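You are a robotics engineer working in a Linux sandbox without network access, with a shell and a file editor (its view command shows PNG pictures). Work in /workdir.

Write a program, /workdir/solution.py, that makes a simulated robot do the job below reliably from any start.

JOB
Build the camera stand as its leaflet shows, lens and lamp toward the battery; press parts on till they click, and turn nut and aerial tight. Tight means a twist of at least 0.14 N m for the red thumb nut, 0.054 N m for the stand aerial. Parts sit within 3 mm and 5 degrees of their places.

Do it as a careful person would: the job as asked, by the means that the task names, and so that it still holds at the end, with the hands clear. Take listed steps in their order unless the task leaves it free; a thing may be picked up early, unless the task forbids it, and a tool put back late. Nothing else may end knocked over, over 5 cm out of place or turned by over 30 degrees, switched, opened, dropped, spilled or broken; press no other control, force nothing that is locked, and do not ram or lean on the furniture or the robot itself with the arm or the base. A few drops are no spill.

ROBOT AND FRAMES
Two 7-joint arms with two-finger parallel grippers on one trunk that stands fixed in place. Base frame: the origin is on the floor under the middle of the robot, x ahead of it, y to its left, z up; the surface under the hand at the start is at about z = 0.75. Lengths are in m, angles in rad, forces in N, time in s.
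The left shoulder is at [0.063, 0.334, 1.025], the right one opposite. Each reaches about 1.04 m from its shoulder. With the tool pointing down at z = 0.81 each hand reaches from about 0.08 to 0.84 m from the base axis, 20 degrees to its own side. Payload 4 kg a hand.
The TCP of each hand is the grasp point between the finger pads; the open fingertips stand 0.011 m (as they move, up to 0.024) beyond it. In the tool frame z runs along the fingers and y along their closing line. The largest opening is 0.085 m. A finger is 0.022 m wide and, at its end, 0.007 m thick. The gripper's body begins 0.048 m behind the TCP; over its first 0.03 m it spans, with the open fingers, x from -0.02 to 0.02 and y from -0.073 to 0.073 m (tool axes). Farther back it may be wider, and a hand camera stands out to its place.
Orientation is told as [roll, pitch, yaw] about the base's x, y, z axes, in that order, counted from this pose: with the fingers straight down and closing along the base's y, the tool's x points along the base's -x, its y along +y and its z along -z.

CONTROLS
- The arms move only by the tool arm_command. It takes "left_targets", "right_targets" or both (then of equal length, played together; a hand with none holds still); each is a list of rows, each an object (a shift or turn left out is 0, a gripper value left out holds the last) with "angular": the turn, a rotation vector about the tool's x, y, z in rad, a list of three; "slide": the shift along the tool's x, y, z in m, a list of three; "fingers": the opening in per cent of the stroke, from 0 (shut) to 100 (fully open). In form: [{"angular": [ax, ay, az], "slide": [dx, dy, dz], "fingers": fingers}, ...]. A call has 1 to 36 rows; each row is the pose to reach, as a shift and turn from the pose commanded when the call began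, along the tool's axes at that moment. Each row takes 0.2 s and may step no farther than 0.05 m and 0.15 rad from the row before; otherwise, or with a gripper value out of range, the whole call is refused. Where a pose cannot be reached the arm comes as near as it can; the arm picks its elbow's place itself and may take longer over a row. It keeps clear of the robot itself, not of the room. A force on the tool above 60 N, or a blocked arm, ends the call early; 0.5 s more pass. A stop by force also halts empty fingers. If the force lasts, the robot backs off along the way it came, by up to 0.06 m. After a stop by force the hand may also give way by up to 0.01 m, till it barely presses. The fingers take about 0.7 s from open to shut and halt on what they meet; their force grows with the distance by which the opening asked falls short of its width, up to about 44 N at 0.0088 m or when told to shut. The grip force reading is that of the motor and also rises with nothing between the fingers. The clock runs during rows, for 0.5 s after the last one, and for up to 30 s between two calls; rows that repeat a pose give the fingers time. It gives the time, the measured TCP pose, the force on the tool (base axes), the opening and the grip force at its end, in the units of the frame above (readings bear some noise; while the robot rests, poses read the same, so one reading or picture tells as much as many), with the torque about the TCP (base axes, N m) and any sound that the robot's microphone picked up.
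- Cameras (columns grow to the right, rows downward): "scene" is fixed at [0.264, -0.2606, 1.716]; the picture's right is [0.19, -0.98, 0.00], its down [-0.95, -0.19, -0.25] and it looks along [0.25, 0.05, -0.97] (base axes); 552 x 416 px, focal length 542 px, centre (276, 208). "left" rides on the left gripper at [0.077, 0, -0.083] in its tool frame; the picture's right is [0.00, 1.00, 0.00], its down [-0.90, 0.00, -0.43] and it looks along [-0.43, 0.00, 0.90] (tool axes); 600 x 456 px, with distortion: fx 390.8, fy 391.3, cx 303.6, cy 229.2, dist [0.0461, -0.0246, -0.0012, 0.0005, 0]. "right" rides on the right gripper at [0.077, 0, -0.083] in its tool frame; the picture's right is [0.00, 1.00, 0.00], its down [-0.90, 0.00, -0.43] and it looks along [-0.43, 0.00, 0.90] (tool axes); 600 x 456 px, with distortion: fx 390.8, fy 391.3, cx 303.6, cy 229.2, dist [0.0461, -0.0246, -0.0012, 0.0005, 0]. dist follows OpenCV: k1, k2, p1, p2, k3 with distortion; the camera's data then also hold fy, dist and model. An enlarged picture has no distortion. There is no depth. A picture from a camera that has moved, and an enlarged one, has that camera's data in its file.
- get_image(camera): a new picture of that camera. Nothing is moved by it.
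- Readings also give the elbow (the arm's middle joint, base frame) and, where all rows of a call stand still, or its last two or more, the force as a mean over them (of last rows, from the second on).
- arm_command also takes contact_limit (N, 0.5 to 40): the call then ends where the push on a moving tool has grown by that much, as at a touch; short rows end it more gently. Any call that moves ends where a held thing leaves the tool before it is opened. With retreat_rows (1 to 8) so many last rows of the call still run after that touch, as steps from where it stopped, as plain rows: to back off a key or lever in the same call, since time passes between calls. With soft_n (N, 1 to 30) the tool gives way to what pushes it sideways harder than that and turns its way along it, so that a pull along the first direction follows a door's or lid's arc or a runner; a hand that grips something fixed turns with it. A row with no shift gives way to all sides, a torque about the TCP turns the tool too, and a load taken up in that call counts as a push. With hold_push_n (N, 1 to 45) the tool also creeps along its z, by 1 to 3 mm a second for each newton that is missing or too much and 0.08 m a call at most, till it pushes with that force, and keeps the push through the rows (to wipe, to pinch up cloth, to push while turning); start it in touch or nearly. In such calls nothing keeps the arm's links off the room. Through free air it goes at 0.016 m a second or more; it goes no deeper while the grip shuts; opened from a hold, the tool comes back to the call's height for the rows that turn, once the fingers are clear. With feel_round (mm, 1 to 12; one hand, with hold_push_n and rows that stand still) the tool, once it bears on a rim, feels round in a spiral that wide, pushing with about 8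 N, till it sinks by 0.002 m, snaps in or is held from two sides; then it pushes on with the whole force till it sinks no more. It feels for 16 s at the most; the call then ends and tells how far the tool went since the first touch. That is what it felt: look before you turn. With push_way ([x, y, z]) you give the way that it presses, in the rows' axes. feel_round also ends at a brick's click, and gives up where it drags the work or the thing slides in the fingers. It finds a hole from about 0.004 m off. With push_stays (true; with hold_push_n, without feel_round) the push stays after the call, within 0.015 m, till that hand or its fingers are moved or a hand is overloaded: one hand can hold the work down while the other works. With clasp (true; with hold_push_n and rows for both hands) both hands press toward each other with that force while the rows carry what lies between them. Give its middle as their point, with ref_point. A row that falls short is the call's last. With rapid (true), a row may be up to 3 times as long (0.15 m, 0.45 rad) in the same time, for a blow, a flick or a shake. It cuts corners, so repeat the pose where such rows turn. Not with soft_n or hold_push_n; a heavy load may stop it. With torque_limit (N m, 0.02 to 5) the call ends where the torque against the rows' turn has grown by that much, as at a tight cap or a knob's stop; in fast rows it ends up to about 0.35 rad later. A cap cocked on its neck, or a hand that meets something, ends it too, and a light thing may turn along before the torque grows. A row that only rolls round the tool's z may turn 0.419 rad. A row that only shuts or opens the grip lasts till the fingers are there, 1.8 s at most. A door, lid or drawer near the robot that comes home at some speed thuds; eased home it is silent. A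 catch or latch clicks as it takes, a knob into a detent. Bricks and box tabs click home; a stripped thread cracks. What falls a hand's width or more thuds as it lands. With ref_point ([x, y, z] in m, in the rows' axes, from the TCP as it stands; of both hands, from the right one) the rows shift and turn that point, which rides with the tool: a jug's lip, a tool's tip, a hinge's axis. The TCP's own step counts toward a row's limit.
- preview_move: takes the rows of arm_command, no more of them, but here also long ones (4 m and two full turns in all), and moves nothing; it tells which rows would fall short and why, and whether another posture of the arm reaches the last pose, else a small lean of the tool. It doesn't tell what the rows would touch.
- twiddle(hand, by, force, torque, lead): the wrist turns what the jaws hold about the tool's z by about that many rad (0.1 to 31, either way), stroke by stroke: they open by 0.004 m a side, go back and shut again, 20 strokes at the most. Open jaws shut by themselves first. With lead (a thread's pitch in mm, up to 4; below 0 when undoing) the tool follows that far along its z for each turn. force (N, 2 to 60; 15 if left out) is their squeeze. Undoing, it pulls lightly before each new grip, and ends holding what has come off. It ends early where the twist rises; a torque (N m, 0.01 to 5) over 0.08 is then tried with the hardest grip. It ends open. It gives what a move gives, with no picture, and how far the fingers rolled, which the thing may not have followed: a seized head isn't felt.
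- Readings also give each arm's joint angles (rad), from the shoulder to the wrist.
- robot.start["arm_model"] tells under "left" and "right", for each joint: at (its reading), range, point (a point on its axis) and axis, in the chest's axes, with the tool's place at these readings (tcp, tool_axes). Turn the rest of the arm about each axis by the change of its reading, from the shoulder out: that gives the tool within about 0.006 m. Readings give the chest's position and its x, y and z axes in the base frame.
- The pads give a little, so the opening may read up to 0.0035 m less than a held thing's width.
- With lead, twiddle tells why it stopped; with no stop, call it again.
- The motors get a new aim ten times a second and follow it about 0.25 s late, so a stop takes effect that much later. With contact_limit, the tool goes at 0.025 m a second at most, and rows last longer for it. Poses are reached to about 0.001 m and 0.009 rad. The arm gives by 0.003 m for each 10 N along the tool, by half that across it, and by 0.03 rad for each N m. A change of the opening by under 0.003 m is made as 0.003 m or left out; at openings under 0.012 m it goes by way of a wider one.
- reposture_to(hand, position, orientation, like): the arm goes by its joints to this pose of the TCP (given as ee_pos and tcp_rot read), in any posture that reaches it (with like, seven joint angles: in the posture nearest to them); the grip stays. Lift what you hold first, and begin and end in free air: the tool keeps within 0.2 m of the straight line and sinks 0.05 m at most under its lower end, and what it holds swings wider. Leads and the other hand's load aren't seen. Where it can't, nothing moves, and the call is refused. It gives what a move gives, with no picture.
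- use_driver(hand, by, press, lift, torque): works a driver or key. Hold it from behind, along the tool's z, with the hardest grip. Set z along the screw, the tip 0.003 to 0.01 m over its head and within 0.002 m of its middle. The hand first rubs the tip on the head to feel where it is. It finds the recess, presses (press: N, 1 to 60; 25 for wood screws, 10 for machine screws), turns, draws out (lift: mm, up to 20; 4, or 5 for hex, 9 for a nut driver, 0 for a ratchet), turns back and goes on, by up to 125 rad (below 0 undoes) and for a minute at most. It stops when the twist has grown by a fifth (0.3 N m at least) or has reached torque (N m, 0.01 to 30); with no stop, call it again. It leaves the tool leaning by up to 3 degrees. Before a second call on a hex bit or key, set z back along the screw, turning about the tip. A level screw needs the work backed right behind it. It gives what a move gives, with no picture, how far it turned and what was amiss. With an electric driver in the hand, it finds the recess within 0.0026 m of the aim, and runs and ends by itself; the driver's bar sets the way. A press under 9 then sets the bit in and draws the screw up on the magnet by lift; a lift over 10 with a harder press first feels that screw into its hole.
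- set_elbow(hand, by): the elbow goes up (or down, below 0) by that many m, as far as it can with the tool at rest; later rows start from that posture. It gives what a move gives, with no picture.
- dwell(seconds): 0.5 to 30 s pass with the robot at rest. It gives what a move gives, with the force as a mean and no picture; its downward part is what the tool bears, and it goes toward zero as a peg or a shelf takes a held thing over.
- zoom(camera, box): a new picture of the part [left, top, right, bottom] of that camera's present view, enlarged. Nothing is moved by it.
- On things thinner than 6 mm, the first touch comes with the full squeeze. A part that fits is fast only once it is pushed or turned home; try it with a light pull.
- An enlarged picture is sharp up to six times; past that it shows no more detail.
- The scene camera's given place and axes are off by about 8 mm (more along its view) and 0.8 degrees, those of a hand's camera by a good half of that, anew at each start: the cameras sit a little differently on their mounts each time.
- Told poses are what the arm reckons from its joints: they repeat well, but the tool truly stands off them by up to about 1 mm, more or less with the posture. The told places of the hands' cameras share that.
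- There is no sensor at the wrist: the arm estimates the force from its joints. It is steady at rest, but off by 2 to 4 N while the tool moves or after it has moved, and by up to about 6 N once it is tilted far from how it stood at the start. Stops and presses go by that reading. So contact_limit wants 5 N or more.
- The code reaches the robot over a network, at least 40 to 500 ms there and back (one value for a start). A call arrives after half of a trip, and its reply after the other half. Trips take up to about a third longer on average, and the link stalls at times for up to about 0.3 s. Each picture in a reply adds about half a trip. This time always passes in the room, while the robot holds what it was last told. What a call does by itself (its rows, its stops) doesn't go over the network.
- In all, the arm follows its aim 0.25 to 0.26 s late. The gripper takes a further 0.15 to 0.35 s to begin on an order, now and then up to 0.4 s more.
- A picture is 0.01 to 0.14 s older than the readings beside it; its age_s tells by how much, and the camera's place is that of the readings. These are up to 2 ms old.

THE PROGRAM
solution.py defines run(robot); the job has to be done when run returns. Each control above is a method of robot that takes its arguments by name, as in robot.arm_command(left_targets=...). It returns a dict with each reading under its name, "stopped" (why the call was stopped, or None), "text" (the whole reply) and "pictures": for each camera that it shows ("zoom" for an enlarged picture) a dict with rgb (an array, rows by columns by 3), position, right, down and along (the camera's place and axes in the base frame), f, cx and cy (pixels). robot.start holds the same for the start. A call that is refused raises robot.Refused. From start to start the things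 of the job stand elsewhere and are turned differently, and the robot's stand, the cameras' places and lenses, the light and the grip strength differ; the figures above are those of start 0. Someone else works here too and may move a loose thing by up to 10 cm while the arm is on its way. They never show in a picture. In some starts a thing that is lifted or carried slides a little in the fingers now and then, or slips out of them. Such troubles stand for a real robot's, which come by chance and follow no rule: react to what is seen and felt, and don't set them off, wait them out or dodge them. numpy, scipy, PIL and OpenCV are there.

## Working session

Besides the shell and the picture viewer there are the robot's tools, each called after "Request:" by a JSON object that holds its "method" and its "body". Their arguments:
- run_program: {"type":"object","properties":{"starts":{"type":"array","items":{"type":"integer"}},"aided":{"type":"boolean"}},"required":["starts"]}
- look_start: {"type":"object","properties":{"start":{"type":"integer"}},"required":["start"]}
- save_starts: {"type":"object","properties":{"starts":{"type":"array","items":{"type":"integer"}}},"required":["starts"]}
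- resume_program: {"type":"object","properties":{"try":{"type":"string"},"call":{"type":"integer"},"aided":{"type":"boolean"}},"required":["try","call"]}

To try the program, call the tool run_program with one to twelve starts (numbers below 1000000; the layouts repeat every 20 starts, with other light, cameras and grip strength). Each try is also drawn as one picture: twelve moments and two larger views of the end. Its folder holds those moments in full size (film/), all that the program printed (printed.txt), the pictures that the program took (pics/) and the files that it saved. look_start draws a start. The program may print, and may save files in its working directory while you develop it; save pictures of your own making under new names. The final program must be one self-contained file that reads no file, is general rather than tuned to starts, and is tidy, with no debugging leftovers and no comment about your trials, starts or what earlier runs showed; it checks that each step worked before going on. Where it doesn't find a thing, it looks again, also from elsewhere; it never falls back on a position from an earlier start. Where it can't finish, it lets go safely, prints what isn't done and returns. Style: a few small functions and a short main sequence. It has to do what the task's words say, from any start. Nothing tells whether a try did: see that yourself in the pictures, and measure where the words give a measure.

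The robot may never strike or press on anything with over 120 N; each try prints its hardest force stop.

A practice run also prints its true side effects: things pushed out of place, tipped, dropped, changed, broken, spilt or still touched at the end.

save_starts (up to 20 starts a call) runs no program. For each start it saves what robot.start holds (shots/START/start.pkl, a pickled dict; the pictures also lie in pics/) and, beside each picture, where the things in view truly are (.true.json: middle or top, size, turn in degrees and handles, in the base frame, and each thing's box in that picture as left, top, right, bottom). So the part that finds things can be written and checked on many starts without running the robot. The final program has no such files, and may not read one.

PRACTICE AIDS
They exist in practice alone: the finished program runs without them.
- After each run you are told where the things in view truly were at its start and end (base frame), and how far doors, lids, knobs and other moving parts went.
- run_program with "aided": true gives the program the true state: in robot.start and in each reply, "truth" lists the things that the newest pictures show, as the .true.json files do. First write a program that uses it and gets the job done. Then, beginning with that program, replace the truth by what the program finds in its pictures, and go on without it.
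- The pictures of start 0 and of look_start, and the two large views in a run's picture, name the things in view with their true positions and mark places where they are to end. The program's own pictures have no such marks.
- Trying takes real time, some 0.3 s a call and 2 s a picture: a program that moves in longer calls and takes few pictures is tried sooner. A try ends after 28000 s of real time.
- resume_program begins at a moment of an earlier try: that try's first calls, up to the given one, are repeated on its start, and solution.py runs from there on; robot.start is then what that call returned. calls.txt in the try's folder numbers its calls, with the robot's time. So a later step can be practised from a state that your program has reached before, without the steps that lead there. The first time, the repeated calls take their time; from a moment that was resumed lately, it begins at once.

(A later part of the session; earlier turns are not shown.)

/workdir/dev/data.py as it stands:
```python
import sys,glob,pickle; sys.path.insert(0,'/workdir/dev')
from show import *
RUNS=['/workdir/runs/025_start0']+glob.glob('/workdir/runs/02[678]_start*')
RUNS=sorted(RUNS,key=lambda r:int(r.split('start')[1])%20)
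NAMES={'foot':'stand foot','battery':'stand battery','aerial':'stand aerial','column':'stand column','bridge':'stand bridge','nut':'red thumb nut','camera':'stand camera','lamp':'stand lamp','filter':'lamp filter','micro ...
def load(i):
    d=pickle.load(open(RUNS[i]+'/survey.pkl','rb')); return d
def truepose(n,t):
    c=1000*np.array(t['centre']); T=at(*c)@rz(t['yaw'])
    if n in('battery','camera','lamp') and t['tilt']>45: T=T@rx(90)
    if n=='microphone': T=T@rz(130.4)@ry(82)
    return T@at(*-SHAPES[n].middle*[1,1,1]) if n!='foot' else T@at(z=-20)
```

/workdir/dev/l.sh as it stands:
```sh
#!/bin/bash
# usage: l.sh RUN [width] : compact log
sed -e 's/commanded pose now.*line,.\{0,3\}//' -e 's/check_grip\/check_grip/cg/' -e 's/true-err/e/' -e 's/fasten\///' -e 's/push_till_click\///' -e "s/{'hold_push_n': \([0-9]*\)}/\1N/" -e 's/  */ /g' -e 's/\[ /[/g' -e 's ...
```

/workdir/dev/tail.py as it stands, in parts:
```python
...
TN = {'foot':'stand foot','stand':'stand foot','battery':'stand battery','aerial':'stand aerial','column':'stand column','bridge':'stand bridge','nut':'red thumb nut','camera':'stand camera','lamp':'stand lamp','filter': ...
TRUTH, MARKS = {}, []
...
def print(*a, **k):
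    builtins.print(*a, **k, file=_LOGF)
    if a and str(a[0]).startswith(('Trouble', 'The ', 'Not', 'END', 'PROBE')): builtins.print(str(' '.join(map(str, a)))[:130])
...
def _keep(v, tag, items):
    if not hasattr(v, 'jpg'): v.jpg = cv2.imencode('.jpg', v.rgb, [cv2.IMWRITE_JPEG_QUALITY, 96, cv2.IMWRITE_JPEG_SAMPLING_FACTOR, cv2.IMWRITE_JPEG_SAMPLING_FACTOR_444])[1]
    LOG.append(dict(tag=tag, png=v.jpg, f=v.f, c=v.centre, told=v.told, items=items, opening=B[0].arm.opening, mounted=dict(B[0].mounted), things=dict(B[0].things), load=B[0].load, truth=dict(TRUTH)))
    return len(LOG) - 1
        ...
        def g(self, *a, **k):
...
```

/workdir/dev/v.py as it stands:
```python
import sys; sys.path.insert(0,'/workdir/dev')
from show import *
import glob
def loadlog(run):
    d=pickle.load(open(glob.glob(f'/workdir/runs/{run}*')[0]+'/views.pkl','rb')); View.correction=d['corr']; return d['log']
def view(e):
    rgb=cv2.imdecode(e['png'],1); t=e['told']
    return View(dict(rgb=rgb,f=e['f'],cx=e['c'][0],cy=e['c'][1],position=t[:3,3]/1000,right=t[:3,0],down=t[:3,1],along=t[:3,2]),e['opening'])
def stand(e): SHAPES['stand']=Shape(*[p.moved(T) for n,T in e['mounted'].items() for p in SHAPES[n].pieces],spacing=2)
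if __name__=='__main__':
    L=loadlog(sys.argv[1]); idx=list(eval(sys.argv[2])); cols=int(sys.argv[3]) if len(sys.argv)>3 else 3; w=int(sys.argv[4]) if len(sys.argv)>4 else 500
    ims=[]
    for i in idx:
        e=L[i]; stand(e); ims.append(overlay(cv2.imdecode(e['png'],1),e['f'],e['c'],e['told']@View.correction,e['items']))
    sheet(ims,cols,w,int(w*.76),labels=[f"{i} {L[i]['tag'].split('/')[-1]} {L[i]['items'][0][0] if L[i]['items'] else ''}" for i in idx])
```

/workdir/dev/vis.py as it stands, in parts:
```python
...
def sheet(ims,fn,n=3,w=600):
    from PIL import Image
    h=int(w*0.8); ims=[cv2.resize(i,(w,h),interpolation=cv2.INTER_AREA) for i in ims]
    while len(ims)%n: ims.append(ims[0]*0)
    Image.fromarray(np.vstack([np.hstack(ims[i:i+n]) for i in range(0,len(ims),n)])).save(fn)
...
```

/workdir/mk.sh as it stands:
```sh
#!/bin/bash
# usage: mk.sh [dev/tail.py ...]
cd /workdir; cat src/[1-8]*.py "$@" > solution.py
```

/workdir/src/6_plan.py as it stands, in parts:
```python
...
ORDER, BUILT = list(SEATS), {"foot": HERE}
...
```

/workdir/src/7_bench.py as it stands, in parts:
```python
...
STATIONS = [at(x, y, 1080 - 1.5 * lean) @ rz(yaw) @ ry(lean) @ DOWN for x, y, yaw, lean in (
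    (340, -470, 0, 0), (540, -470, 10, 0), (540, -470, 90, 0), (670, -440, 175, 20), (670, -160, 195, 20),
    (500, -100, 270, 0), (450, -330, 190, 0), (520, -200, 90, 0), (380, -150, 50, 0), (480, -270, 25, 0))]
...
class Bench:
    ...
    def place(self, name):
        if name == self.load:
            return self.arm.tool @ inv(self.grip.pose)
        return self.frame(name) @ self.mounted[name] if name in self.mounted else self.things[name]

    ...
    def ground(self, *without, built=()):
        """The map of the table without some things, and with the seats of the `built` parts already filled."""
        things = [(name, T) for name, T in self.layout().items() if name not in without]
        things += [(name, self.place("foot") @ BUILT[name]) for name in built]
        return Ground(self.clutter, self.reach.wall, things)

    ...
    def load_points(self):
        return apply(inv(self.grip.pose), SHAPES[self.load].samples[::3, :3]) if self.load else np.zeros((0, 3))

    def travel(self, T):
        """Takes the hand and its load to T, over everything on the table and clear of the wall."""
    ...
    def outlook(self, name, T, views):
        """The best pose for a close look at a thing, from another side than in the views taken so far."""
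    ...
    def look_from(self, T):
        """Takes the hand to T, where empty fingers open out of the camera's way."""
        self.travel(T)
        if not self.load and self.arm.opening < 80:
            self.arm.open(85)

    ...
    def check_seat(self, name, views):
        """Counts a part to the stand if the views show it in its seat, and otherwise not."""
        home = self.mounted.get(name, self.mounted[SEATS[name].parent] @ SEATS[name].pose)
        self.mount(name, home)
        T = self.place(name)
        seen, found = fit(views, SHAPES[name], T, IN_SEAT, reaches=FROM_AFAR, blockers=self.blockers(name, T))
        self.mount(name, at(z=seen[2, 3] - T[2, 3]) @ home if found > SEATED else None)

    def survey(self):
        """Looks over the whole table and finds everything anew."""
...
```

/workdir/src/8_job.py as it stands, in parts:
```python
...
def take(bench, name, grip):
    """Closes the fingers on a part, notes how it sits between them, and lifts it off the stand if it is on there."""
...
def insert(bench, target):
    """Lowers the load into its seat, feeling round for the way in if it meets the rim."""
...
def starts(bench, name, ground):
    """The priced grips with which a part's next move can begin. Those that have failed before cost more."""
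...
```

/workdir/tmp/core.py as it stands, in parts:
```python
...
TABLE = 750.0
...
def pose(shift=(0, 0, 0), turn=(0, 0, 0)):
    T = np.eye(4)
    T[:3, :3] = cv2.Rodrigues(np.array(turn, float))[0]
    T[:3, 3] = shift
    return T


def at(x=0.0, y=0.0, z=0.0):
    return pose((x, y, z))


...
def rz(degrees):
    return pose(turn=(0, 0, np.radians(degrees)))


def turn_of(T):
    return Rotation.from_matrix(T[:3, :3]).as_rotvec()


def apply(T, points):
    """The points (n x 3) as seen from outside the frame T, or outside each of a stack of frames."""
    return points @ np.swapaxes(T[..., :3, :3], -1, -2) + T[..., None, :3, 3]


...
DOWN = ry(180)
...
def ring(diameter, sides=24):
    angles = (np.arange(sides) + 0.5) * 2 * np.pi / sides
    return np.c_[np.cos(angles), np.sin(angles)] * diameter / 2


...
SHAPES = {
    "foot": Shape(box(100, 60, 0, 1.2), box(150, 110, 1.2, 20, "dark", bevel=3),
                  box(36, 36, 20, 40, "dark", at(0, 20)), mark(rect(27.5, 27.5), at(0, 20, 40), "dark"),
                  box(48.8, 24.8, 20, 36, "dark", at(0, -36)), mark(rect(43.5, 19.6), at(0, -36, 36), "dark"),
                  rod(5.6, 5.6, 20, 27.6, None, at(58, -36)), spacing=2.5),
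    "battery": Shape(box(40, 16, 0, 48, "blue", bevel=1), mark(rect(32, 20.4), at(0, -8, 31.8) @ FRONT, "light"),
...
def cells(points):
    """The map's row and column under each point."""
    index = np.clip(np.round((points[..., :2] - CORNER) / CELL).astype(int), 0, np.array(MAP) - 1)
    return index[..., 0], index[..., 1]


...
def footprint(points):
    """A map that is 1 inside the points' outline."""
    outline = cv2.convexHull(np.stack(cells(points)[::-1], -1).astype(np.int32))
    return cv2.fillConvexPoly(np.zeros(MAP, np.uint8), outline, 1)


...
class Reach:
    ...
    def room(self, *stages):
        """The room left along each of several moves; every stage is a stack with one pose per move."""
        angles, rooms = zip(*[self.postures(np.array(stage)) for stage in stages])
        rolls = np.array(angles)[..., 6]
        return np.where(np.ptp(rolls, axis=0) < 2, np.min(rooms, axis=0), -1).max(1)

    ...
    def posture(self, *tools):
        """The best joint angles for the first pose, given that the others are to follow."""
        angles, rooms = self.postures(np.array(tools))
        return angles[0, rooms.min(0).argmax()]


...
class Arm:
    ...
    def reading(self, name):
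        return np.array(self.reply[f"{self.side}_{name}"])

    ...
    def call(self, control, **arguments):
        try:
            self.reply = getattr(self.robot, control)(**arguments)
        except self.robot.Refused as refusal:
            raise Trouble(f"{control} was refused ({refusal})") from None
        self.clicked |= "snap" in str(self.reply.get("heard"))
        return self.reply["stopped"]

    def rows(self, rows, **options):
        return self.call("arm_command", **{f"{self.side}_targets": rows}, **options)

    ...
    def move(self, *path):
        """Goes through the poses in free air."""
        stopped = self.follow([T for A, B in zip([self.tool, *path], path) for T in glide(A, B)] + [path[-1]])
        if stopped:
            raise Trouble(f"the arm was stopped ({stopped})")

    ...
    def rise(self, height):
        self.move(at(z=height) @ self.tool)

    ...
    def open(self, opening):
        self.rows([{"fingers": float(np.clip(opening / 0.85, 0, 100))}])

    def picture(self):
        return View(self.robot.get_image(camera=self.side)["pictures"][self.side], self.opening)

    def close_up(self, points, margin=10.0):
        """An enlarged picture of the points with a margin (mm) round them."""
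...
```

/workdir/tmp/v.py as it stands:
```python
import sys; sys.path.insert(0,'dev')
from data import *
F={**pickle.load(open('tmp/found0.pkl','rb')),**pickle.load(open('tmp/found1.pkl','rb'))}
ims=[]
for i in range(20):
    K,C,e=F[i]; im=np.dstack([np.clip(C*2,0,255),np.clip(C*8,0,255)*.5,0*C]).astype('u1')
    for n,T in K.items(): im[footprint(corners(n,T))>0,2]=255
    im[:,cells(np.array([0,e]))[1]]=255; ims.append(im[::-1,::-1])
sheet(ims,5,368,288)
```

```bash
cd /workdir && dev/l.sh 042_start13 175 | grep -v "check_seat" | awk '/== bridge/,/mark 14/' | cut -c1-150 | grep -E "^==|Trouble|survey t|bridge|travel"; dev/l.sh 042_start10 175 | awk '/== filter t1886/,0' | grep -E "^==|Trouble|survey t|filter|travel" | cut -c1-150 | head -50; python3 dev/v.py 042_start15 "[156,157,163,164]" 2 700; cp tmp/a.png tmp/b.png
```

```text
== bridge t381 MOUNT price 0.9 grip 30/48 *0 slant 0 0 [586.8 -239.7 750.] -> [364.6 -51. 855.]
 see#32 take/sight bridge [-0.5 -0.2 -0.] [-0. -0. -0.] 0.75 e [-0.5 0.7 0.4] 
Trouble: the fingers missed the bridge.
 survey t453 # [35] wall -690.0 missing [] moved {'bridge': array([94.2, 0.1])} off {'microphone': 4}
 inspect#45 bridge 1 [0.95, 0.64, 0.44, 0.3] [0.1 0.1] up [-0. -0. 1.]
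== bridge t478 MOUNT price 0.9 grip 30/48 *0 slant 0 0 [502.5 -196.5 750.] -> [364. -50.5 855.]
 see#46 take/sight bridge [0.5 0.2 -0.] [-0. 0. -0.1] 0.86 e [-0.2 0.1 0.3] 
 see#49 insert/cg bridge [-0.4 0.2 -0.6] [-0. -0.6 0.2] 0.84 e [0.3 0.1 -0.9] apart 1.0
 see#51 sight bridge [-0.1 -0.8 -0.] [-0. -0. 0.5] 0.75 e [-0.1 -0.1 -0.7] 
== nut t527 MOUNT price 1.5 grip 26/44 *0 slant 0 0 [402.1 -309.1 750.] -> [364.6 -50.4 865.]
== filter t1886 MOUNT price 0.9 grip 4/22 *0 slant 0 0 [614.8 -74.6 754.] -> [539.6 -351.7 876.6]
 see#153 take/sight filter [-0.1 -0.3 -0.] [-0. -0. -1.3] 1.0 e [-0.2 0.1 -0.2] 
 see#156 insert/cg filter [1.9 0.7 7.5] [0.1 8.1 0.1] 0.95 e [1.3 -5.7 6.8] apart 6.0
Trouble: there is no good way to set the filter aside.
 see#157 take_stock/survey/check_seat filter [1.6 0.7 -5.2] [1.7 0.1 0.6] 0.42 e [160.2 -33. 121.2] 
 survey t1953 # [159] wall -690.0 missing [] moved {} off {'microphone': 4}
 inspect#169 filter 1 [0.38, 0.06, 0.06, 0.05] [0.7 0.9] up [0. 0. 1.]
Trouble: the filter is not where it should be.
 see#170 take_stock/survey/check_seat filter [0.5 -2.1 -2.6] [-0.7 0.2 4.2] 0.5 e [158.5 -32.1 123.8] 
 survey t2004 # [172] wall -690.0 missing [] moved {} off {'microphone': 4}
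 inspect#182 filter 1 [0.45, 0.07, 0.07, 0.05] [0.6 1.] up [0. 0. 1.]
Trouble: the filter is not where it should be.
 see#183 take_stock/survey/check_seat filter [0.1 1.8 -10.9] [0.9 0.2 3.9] 0.56 e [161.6 -31.5 115.5] 
 survey t2055 # [185] wall -692.5 missing [] moved {} off {'microphone': 4}
 inspect#195 filter 1 [0.37, 0.05, 0.05, 0.05] [0.8 1.9] up [0. 0. 1.]
Trouble: the filter is not where it should be.
 see#196 take_stock/survey/check_seat filter [-2.5 3. -8.6] [1.5 0.8 2.9] 0.59 e [162.3 -29.2 117.8] 
 survey t2107 # [198] wall -692.5 missing [] moved {} off {'microphone': 4}
== filter t2107 MOUNT price 2.7 grip 42/60 *0 slant 0 0 [540.2 -351.5 868.] -> [540.2 -351.5 876.6]
 see#209 take/sight filter [-1. 3.1 -0.] [-0. -0. -0.6] 0.54 e [163.1 -30.6 117.8] 
Trouble: the fingers missed the filter.
 see#210 take_stock/survey/check_seat filter [-1.3 -0. -3.4] [1.9 0.9 4.5] 0.58 e [162.4 -29.3 114.4] 
 survey t2175 # [212] wall -692.5 missing [] moved {} off {'microphone': 4}
== filter t2175 MOUNT price 5.3 grip 42/60 *0 slant 0 0 [543.3 -350.1 864.6] -> [540.3 -351.4 876.6]
 see#223 take/sight filter [-1.3 -1.1 0.] [0. 0. 2.4] 0.52 e [161.8 -29. 114.4] 
Trouble: the fingers missed the filter.
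 see#224 take_stock/survey/check_seat filter [-0.8 0.5 -0.5] [1.6 0.9 1.8] 0.55 e [161.8 -28.6 113.9] 
 survey t2237 # [226] wall -690.0 missing [] moved {} off {'microphone': 4}
 inspect#236 filter 1 [0.42, 0.06, 0.06, 0.05] [0.9 0.8] up [0. 0. 1.]
Trouble: the filter is not where it should be.
 see#237 take_stock/survey/check_seat filter [1.7 1.6 -6.1] [1.5 -1. -2.8] 0.46 e [161.2 -32.5 120.3] 
 survey t2288 # [239] wall -690.0 missing [] moved {} off {'microphone': 4}
 inspect#249 filter 1 [0.42, 0.05, 0.05, 0.05] [0.7 0.3] up [0. 0. 1.]
Trouble: the filter is not where it should be.
 see#250 take_stock/survey/check_seat filter [-0.7 3.2 4.5] [5.4 0.5 -1.3] 0.42 e [160.7 -30.8 130.8] 
 survey t2339 # [252] wall -690.0 missing [] moved {} off {'microphone': 4}
 inspect#262 filter 1 [0.42, 0.07, 0.07, 0.07] [0.8 1.] up [0. 0. 1.]
Trouble: the filter is not where it should be.
 see#263 take_stock/survey/check_seat filter [-2.8 3.3 -10.8] [1.4 1.2 2.3] 0.56 e [162.5 -29. 115.6] 
 survey t2391 # [265] wall -690.0 missing [] moved {} off {'microphone': 4}
 inspect#275 filter 1 [0.4, 0.06, 0.06, 0.05] [0.6 1.1] up [0. 0. 1.]
Trouble: the filter is not where it should be.
 see#276 take_stock/survey/check_seat filter [-0.7 3.3 4.1] [5.5 -0.5 -1.7] 0.45 e [160.8 -30.3 130.4] 
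 survey t2440 # [278] wall -691.5 missing [] moved {} off {'microphone': 4}
 inspect#288 filter 1 [0.38, 0.06, 0.05, 0.05] [0.8 0.6] up [0. 0. 1.]
Trouble: the filter is not where it should be.
 see#289 take_stock/survey/check_seat filter [0.6 -0.8 -7.1] [-1. -0.4 0.3] 0.54 e [159.9 -31.8 119.4] 
 survey t2490 # [291] wall -690.0 missing [] moved {} off {'microphone': 4}
 inspect#301 filter 1 [0.4, 0.06, 0.06, 0.05] [0.7 0.5] up [0. 0. 1.]
Trouble: the filter is not where it should be.
```

View /workdir/tmp/b.png

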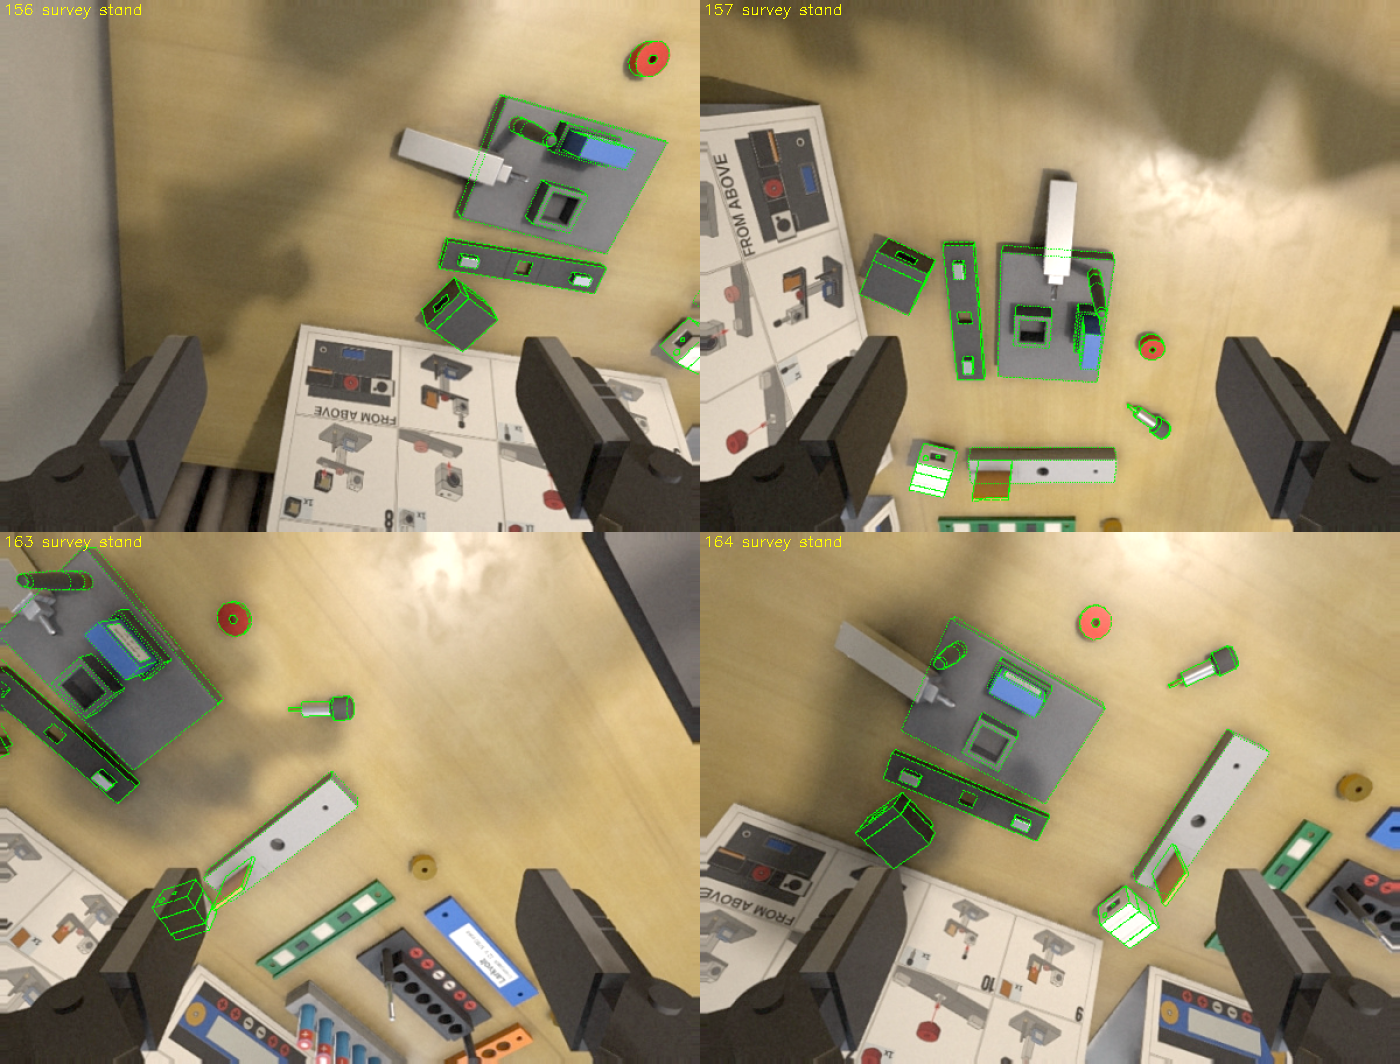

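```bash
cd /workdir && dev/l.sh 042_start13 175 | grep -E "survey t" | head -4; python3 dev/v.py 042_start13 "[68,69]" 2 700; cp tmp/a.png tmp/b.png;  python3 dev/v.py 042_start10 "[156,169,209,182]" 2 700; python3 -c "
import cv2,numpy as np
cv2.imwrite('/workdir/tmp/b.png',np.vstack([cv2.imread('/workdir/tmp/b.png'),cv2.imread('/workdir/tmp/a.png')]))"
```

```text
 survey t102 # [5] wall -690.0 missing [] moved {} off {'microphone': 4}
 survey t453 # [35] wall -690.0 missing [] moved {'bridge': array([94.2, 0.1])} off {'microphone': 4}
 survey t831 # [63] wall -690.0 missing ['camera'] moved {} off {'microphone': 4}
 survey t885 # [75] wall -690.0 missing ['camera'] moved {} off {'microphone': 4}
```

View /workdir/tmp/b.png

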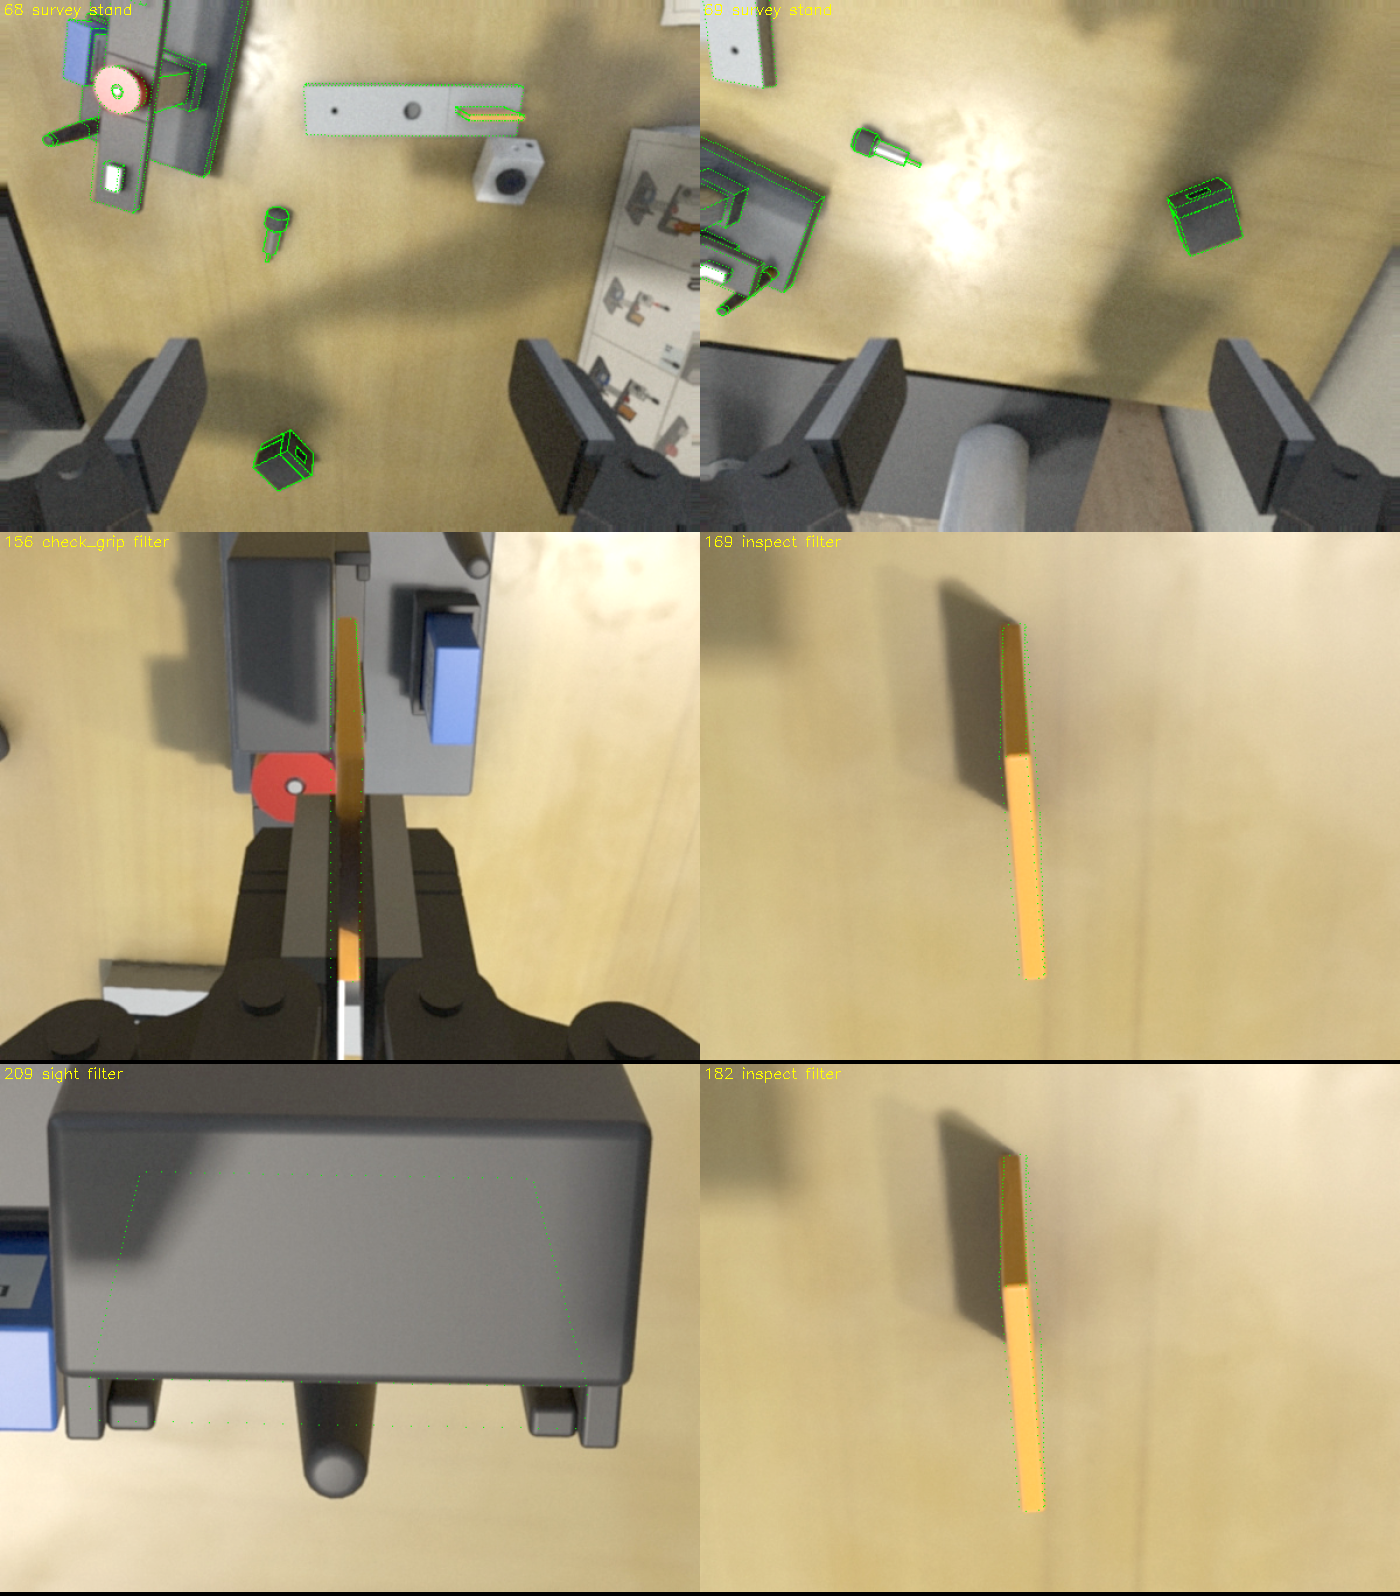

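```bash
cd /workdir
cat > tmp/e2.py <<'EOF'

# experiment: swivel of the elbow, and parts let fall near other things
def experiment(bench):
    arm = bench.arm; rng = np.random.default_rng(int(1e4 * abs(arm.reading('joint angles')).sum()))
    bench.survey(); rows = []
    def note(tag): rows.append((tag, arm.tool, arm.reading('joint angles'), 1000 * arm.reading('elbow')))
    for x, y, z in ((450, -200, 1000),):
        bench.travel(at(x, y, z) @ DOWN); note('start')
        q7 = arm.reading('joint angles')[6]
        for sweep in (range(0, 200, 20), range(200, -160, -20), range(-160, 1, 20)):
            for yaw in sweep:
                T = at(x, y, z) @ rz(yaw + 40) @ DOWN
                if bench.reach.room([T])[0] < 0.05 or abs(bench.reach.posture(T)[6] - arm.reading('joint angles')[6]) > 2: continue
                arm.move(T); note('yaw %d' % (yaw + 40))
                if 1000 * arm.reading('elbow')[1] - bench.reach.wall < 130:
                    arm.call('set_elbow', hand='right', by=0.05); note('set'); print(arm.reply['text'][:200]); arm.move(T, T, T, T); note('rest')
    for tag, T, q, e in rows: print('SW', tag, q * 10, e)
    names = list(rng.permutation(ORDER)); foot = bench.place('foot'); places = []
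    spots = [foot @ at(*p) for p in ((-55, 25), (52, 25), (-55, -40), (0, 58), (60, -45), (0, -62))]
    spots = [spots[i] for i in rng.permutation(6)[:5]] + [bench.things['rack'] @ at(-60, -18), bench.things['rack'] @ at(15, -22)]
    dropped = []
    for name in names:
        if not spots: break
        try:
            grips_now = starts(bench, name, bench.ground(name))
            grip = min(grips_now, key=lambda g: g[1])[0]; spot = spots.pop(0)
            take(bench, name, grip)
            T = pose([*(spot[:2, 3] + rng.uniform(-8, 8, 2)), 0], turn_of(arm.tool))
            low = apply(T, bench.load_points())[:, 2].min()
            top = bench.ground().levels[-1][cells(T[:3, 3])]
            bench.travel(at(z=TABLE + max(top, 45) + rng.uniform(15, 40) - low) @ T)
            arm.open(85); bench.load = None; dropped.append(name); arm.rise(60)
            bench.clutter = np.maximum(bench.clutter, 50 * footprint(apply(spot, np.c_[ring(70), np.zeros(24)])).astype(np.float32))
        except Exception as e: print('Trouble', name, repr(e)); bench.load = None
    arm.call('dwell', seconds=3)
    ids = []
    for station in STATIONS:
        bench.look_from(at(*bench.random.uniform(-12, 12, 2)) @ station); ids.append(_keep(arm.picture(), 'wide', []))
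    for name in dropped:
        t = TRUTH[TN[name]]; c = 1000 * np.array(t['centre']); print('PROBE', name, c, t['tilt'], t['foot_top_z'])
        if c[2] < 740: continue
        T = at(*(c - SHAPES[name].middle)); views = []
        for _ in range(3):
            try:
                bench.look_from(at(z=20) @ bench.outlook(name, T, views))
                r = np.linalg.norm(np.ptp(SHAPES[name].corners, axis=0)) / 2
                views.append(arm.close_up(c + r * np.r_[np.eye(3), -np.eye(3)], 15)); _keep(views[-1], 'close ' + name, [])
            except Trouble as e: print('Trouble', e)
def step(bench):
    bench.done = 0
    try: experiment(bench)
    finally: bench.done = 99
def straighten(bench): pass
EOF
./mk.sh dev/tail.py tmp/e2.py
```

```text
(no output)
```

Request:
{"method": "run_program", "body": {"starts": [0,2,9,12], "aided": true}}

```text
start 0: the program ran to its end; ended at 410 s after 208 calls; force stops 0; side effects: none; picture: runs/043_start0/film.png
truly, at the start (base frame, m): stand foot middle [0.495, -0.308, 0.77], turned -96.0 degrees; stand bridge middle [0.641, -0.268, 0.759], turned -68.0 degrees; lamp filter middle [0.615, -0.075, 0.781], turned 0.0 degrees; stand battery middle [0.359, -0.415, 0.758], turned -142.0 degrees; stand aerial middle [0.555, -0.075, 0.791], turned -90.0 degrees; stand column middle [0.678, -0.412, 0.805], turned -85.0 degrees; red thumb nut middle [0.593, -0.142, 0.757], turned -15.0 degrees; stand camera middle [0.397, -0.103, 0.768], turned -34.0 degrees; stand lamp middle [0.541, -0.476, 0.766], turned -97.0 degrees; plug-in microphone middle [0.497, -0.174, 0.758], turned -171.0 degrees; thumb nut middle [0.46, 0.05, 0.757], turned -90.0 degrees; pack cover middle [0.48, 0.2,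 0.754], turned -90.0 degrees; contact board middle [0.605, 0.05, 0.754], turned 0.0 degrees; pack base middle [0.565, 0.2, 0.8], turned -90.0 degrees; battery cell middle [0.69, 0.119, 0.786], turned -90.0 degrees; battery cell middle [0.69, 0.152, 0.786], turned -90.0 degrees
truly, at the end (base frame, m): stand foot middle [0.495, -0.308, 0.77], turned -96.0 degrees; stand bridge middle [0.646, -0.267, 0.759], turned -68.0 degrees; lamp filter middle [0.402, -0.398, 0.752], turned 53.0 degrees; stand battery middle [0.635, -0.267, 0.768], turned -45.0 degrees; stand aerial middle [0.395, -0.283, 0.756], turned -95.0 degrees; stand column middle [0.678, -0.412, 0.805], turned -85.0 degrees; red thumb nut middle [0.593, -0.142, 0.757], turned -15.0 degrees; stand camera middle [0.603, -0.318, 0.768], turned 134.0 degrees; stand lamp middle [0.493, -0.173, 0.766], turned 69.0 degrees; plug-in microphone middle [0.407, -0.161, 0.759], turned -1.0 degrees; cell spacer middle [0.605, 0.35, 0.755], turned 0.0 degrees; pack cover middle [0.48, 0.2, 0.754], turned -90.0 degrees; pack base middle [0.565, 0.2, 0.8], turned -90.0 degrees
Trouble bridge Trouble('something is in the way at the bridge')
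PROBE aerial [ 395. -283.  756.] 90 [0.747, 0.765]
PROBE battery [ 635. -267.  768.] 90 [0.76, 0.776]
PROBE filter [ 402. -398.  752.] 90 [0.75, 0.754]
PROBE camera [ 603. -318.  768.] 90 [0.75, 0.787]
PROBE microphone [ 407. -161.  759.] 82 [0.742, 0.776]
PROBE lamp [ 493. -173.  766.] 90 [0.75, 0.782]
The camera stand is built.
END t 409.9 elbow 114 calls 152 pics 57 real 361

start 2: the program ran to its end; ended at 476 s after 225 calls; force stops 0; side effects: none; picture: runs/043_start2/film.png
truly, at the start (base frame, m): stand foot middle [0.616, -0.393, 0.77], turned -177.0 degrees; stand bridge middle [0.581, -0.569, 0.759], turned -88.0 degrees; lamp filter middle [0.615, -0.175, 0.781], turned 0.0 degrees; stand battery middle [0.335, -0.441, 0.758], turned 37.0 degrees; stand aerial middle [0.555, -0.175, 0.791], turned -90.0 degrees; stand column middle [0.712, -0.488, 0.805], turned -74.0 degrees; red thumb nut middle [0.466, -0.246, 0.757], turned -1.0 degrees; stand camera middle [0.688, -0.122, 0.768], turned 46.0 degrees; stand lamp middle [0.346, -0.266, 0.766], turned -85.0 degrees; plug-in microphone middle [0.436, -0.466, 0.758], turned -39.0 degrees; thumb nut middle [0.46, -0.05, 0.757], turned -90.0 degrees; pack cover middle [0.48, 0.1, 0.754], turned -90.0 degrees; pack base middle [0.565, 0.1, 0.8], turned -90.0 degrees; contact board middle [0.605, -0.05, 0.754], turned 0.0 degrees; battery cell middle [0.69, 0.019, 0.786], turned -90.0 degrees; battery cell middle [0.69, 0.052, 0.786], turned -90.0 degrees
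truly, at the end (base frame, m): stand foot middle [0.616, -0.393, 0.77], turned -177.0 degrees; stand bridge middle [0.67, -0.409, 0.779], turned -88.0 degrees; lamp filter middle [0.639, -0.373, 0.789], turned -65.0 degrees; stand battery middle [0.335, -0.441, 0.758], turned 37.0 degrees; stand aerial middle [0.556, -0.35, 0.807], turned -100.0 degrees; stand column middle [0.569, -0.568, 0.762], turned -15.0 degrees; red thumb nut middle [0.466, -0.246, 0.757], turned -1.0 degrees; stand camera middle [0.497, -0.312, 0.768], turned -12.0 degrees; stand lamp middle [0.603, -0.3, 0.766], turned 143.0 degrees; plug-in microphone middle [0.678, -0.279, 0.759], turned 146.0 degrees; cell spacer middle [0.605, 0.25, 0.755], turned 0.0 degrees
PROBE bridge [ 670. -409.  779.] 0 [0.77, 0.789]
PROBE filter [ 639. -373.  789.] 76 [0.78, 0.799]
PROBE aerial [ 556. -350.  807.] 0 [0.77, 0.845]
PROBE microphone [ 678. -279.  759.] 82 [0.741, 0.776]
PROBE column [ 569. -568.  762.] 90 [0.75, 0.774]
PROBE camera [ 497. -312.  768.] 90 [0.75, 0.787]
PROBE lamp [ 603. -300.  766.] 90 [0.75, 0.782]
The camera stand is built.
END t 476.2 elbow 206 calls 166 pics 60 real 417

start 9: the program ran to its end; ended at 438 s after 204 calls; force stops 0; side effects: none; picture: runs/043_start9/film.png
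truly, at the start (base frame, m): stand foot middle [0.475, -0.292, 0.77], turned 167.0 degrees; stand bridge middle [0.556, -0.443, 0.759], turned 169.0 degrees; lamp filter middle [0.615, -0.125, 0.781], turned 0.0 degrees; stand battery middle [0.426, -0.578, 0.758], turned 171.0 degrees; stand aerial middle [0.555, -0.125, 0.791], turned -90.0 degrees; stand column middle [0.605, -0.506, 0.805], turned -119.0 degrees; red thumb nut middle [0.645, -0.382, 0.757], turned 9.0 degrees; stand camera middle [0.442, -0.075, 0.768], turned 154.0 degrees; stand lamp middle [0.365, -0.437, 0.766], turned -124.0 degrees; plug-in microphone middle [0.661, -0.074, 0.758], turned 121.0 degrees; cell spacer middle [0.605, 0.3, 0.755], turned 0.0 degrees; battery cell middle [0.69, 0.231, 0.786], turned -90.0 degrees; battery cell middle [0.69, 0.198, 0.786], turned -90.0 degrees; pack base middle [0.565, 0.15, 0.8], turned -90.0 degrees; pack cover middle [0.48, 0.15, 0.754], turned -90.0 degrees; battery cell middle [0.69, 0.166, 0.786], turned -90.0 degrees
truly, at the end (base frame, m): stand foot middle [0.475, -0.292, 0.77], turned 167.0 degrees; stand bridge middle [0.5, -0.192, 0.759], turned 179.0 degrees; lamp filter middle [0.363, -0.196, 0.752], turned -29.0 degrees; stand battery middle [0.426, -0.578, 0.758], turned 171.0 degrees; stand aerial middle [0.555, -0.125, 0.791], turned -90.0 degrees; stand column middle [0.606, -0.505, 0.805], turned -118.0 degrees; red thumb nut middle [0.518, -0.322, 0.777], turned 5.0 degrees; stand camera middle [0.417, -0.315, 0.789], turned 155.0 degrees; stand lamp middle [0.482, -0.164, 0.786], turned -128.0 degrees; plug-in microphone middle [0.439, -0.413, 0.78], turned -130.0 degrees; cell spacer middle [0.605, 0.3, 0.755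], turned 0.0 degrees
Trouble column Trouble('the arm was stopped (stopped in row 4 (right hand): the held thing left the tool; the commanded pose is no
PROBE camera [ 417. -315.  789.] 90 [0.77, 0.807]
PROBE bridge [ 500. -192.  759.] 180 [0.75, 0.769]
PROBE filter [ 363. -196.  752.] 90 [0.75, 0.754]
PROBE nut [ 518. -322.  777.] 0 [0.77, 0.784]
PROBE microphone [ 439. -413.  780.] 180 [0.75, 0.81]
PROBE lamp [ 482. -164.  786.] 90 [0.769, 0.803]
The camera stand is built.
END t 437.6 elbow 213 calls 148 pics 57 real 387

start 12: the program ran to its end; ended at 433 s after 198 calls; force stops 0; side effects: none; picture: runs/043_start12/film.png
truly, at the start (base frame, m): stand foot middle [0.455, -0.263, 0.77], turned -119.0 degrees; stand bridge middle [0.479, -0.56, 0.759], turned 12.0 degrees; lamp filter middle [0.615, -0.075, 0.781], turned 0.0 degrees; stand battery middle [0.504, -0.471, 0.758], turned 123.0 degrees; stand aerial middle [0.555, -0.075, 0.791], turned -90.0 degrees; stand column middle [0.61, -0.388, 0.805], turned -79.0 degrees; red thumb nut middle [0.37, -0.104, 0.757], turned 103.0 degrees; stand camera middle [0.402, 0.004, 0.768], turned 6.0 degrees; stand lamp middle [0.593, -0.159, 0.766], turned 53.0 degrees; plug-in microphone middle [0.632, -0.31, 0.758], turned -165.0 degrees; thumb nut middle [0.46, 0.05, 0.757], turned -90.0 degrees; contact board middle [0.605, 0.05, 0.754], turned 0.0 degrees; battery cell middle [0.69, 0.119, 0.786], turned -90.0 degrees; battery cell middle [0.69, 0.152, 0.786], turned -90.0 degrees; pack base middle [0.565, 0.2, 0.8], turned -90.0 degrees; battery cell middle [0.69, 0.184, 0.786], turned -90.0 degrees
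truly, at the end (base frame, m): stand foot middle [0.455, -0.263, 0.77], turned -119.0 degrees; stand bridge middle [0.47, -0.161, 0.759], turned -33.0 degrees; lamp filter middle [0.615, -0.075, 0.781], turned 0.0 degrees; stand battery middle [0.536, -0.159, 0.774], turned -89.0 degrees; stand aerial middle [0.514, -0.291, 0.788], turned -76.0 degrees; stand column middle [0.508, -0.149, 0.77], turned 104.0 degrees; red thumb nut middle [0.337, -0.234, 0.757], turned -140.0 degrees; stand camera middle [0.358, -0.084, 0.769], turned -3.0 degrees; stand lamp middle [0.575, -0.152, 0.775], turned -31.0 degrees; plug-in microphone middle [0.632, -0.31, 0.758], turned -165.0 degrees; cell spacer middle [0.605, 0.35, 0.755], turned 0.0 degrees; pack cover middle [0.48, 0.2, 0.754], turned -90.0 degrees; pack base middle [0.565, 0.2, 0.8], turned -90.0 degrees
Trouble camera Trouble('the camera is not where it was')
PROBE nut [ 337. -234.  757.] 0 [0.75, 0.764]
PROBE bridge [ 470. -161.  759.] 0 [0.75, 0.769]
PROBE aerial [ 514. -291.  788.] 0 [0.75, 0.825]
PROBE column [ 508. -149.  770.] 107 [0.743, 0.798]
PROBE battery [ 536. -159.  774.] 180 [0.75, 0.798]
PROBE lamp [ 575. -152.  775.] 90 [0.75, 0.8]
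The camera stand is built.
END t 433.0 elbow 296 calls 142 pics 57 real 376
```

```bash
cd /workdir && grep "^SW" runs/043_start0/log.txt | sed -e 's/  */ /g' | awk 'NR%2==1 || /set|rest/' | head -40; grep -h "^SW" runs/043_start12/log.txt | sed -e 's/  */ /g' | awk 'NR%4==1' ; cat > tmp/sheet.py <<'EOF'
import sys; sys.path.insert(0,'/workdir/dev')
from v import *
ims=[];lab=[]
for run in ('043_start0','043_start2','043_start9','043_start12'):
    L=loadlog(run); w=[e for e in L if e['tag']=='wide']
    ims.append(cv2.imdecode(w[9]['png'],1)); lab.append(run)
sheet(ims,2,760,578,labels=lab)
EOF
python3 tmp/sheet.py
```

```text
SW start [ -4. 5. -10.9 16.5 4.7 12.8 23.6] [ 237. -414.9 1397.1]
SW yaw 240 [-0.9 3.4 -5.5 16.6 1.8 11.9 5.5] [ 195. -349.1 1422.9]
SW yaw 200 [ 0.2 3.2 -3.9 16.6 1.2 11.9 -1. ] [ 190. -333.1 1424.9]
SW yaw 160 [ 1.3 3. -2.5 16.6 0.8 11.9 -7.5] [ 185. -319. 1427.2]
SW yaw 120 [ 2.3 2.9 -1.2 16.6 0.4 11.9 -14. ] [ 179.1 -307. 1428. ]
SW yaw 80 [ 3. 2.9 -0.2 16.7 0. 11.8 -20.6] [ 176. -299.9 1427.8]
SW yaw 40 [ 4. 2.9 1.1 16.7 -0.3 11.8 -27.2] [ 172.1 -288.1 1428.1]
SW yaw 20 [ 4.5 2.9 1.8 16.7 -0.5 11.8 -30.6] [ 170.9 -282.1 1428.1]
SW start [ 1.4 3. -2.4 16.6 0.8 11.9 27.4] [ 185.1 -318.2 1426.9]
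SW yaw -60 [ 2.7 2.9 -0.7 16.7 0.2 11.8 17.5] [ 176. -304. 1428.1]
SW yaw -100 [ 3.7 2.9 0.8 16.6 -0.3 11.9 11.1] [ 174.9 -291.1 1428. ]
SW yaw -20 [ 1.7 3. -2. 16.6 0.6 11.8 24.1] [ 182.1 -314.9 1427. ]
```

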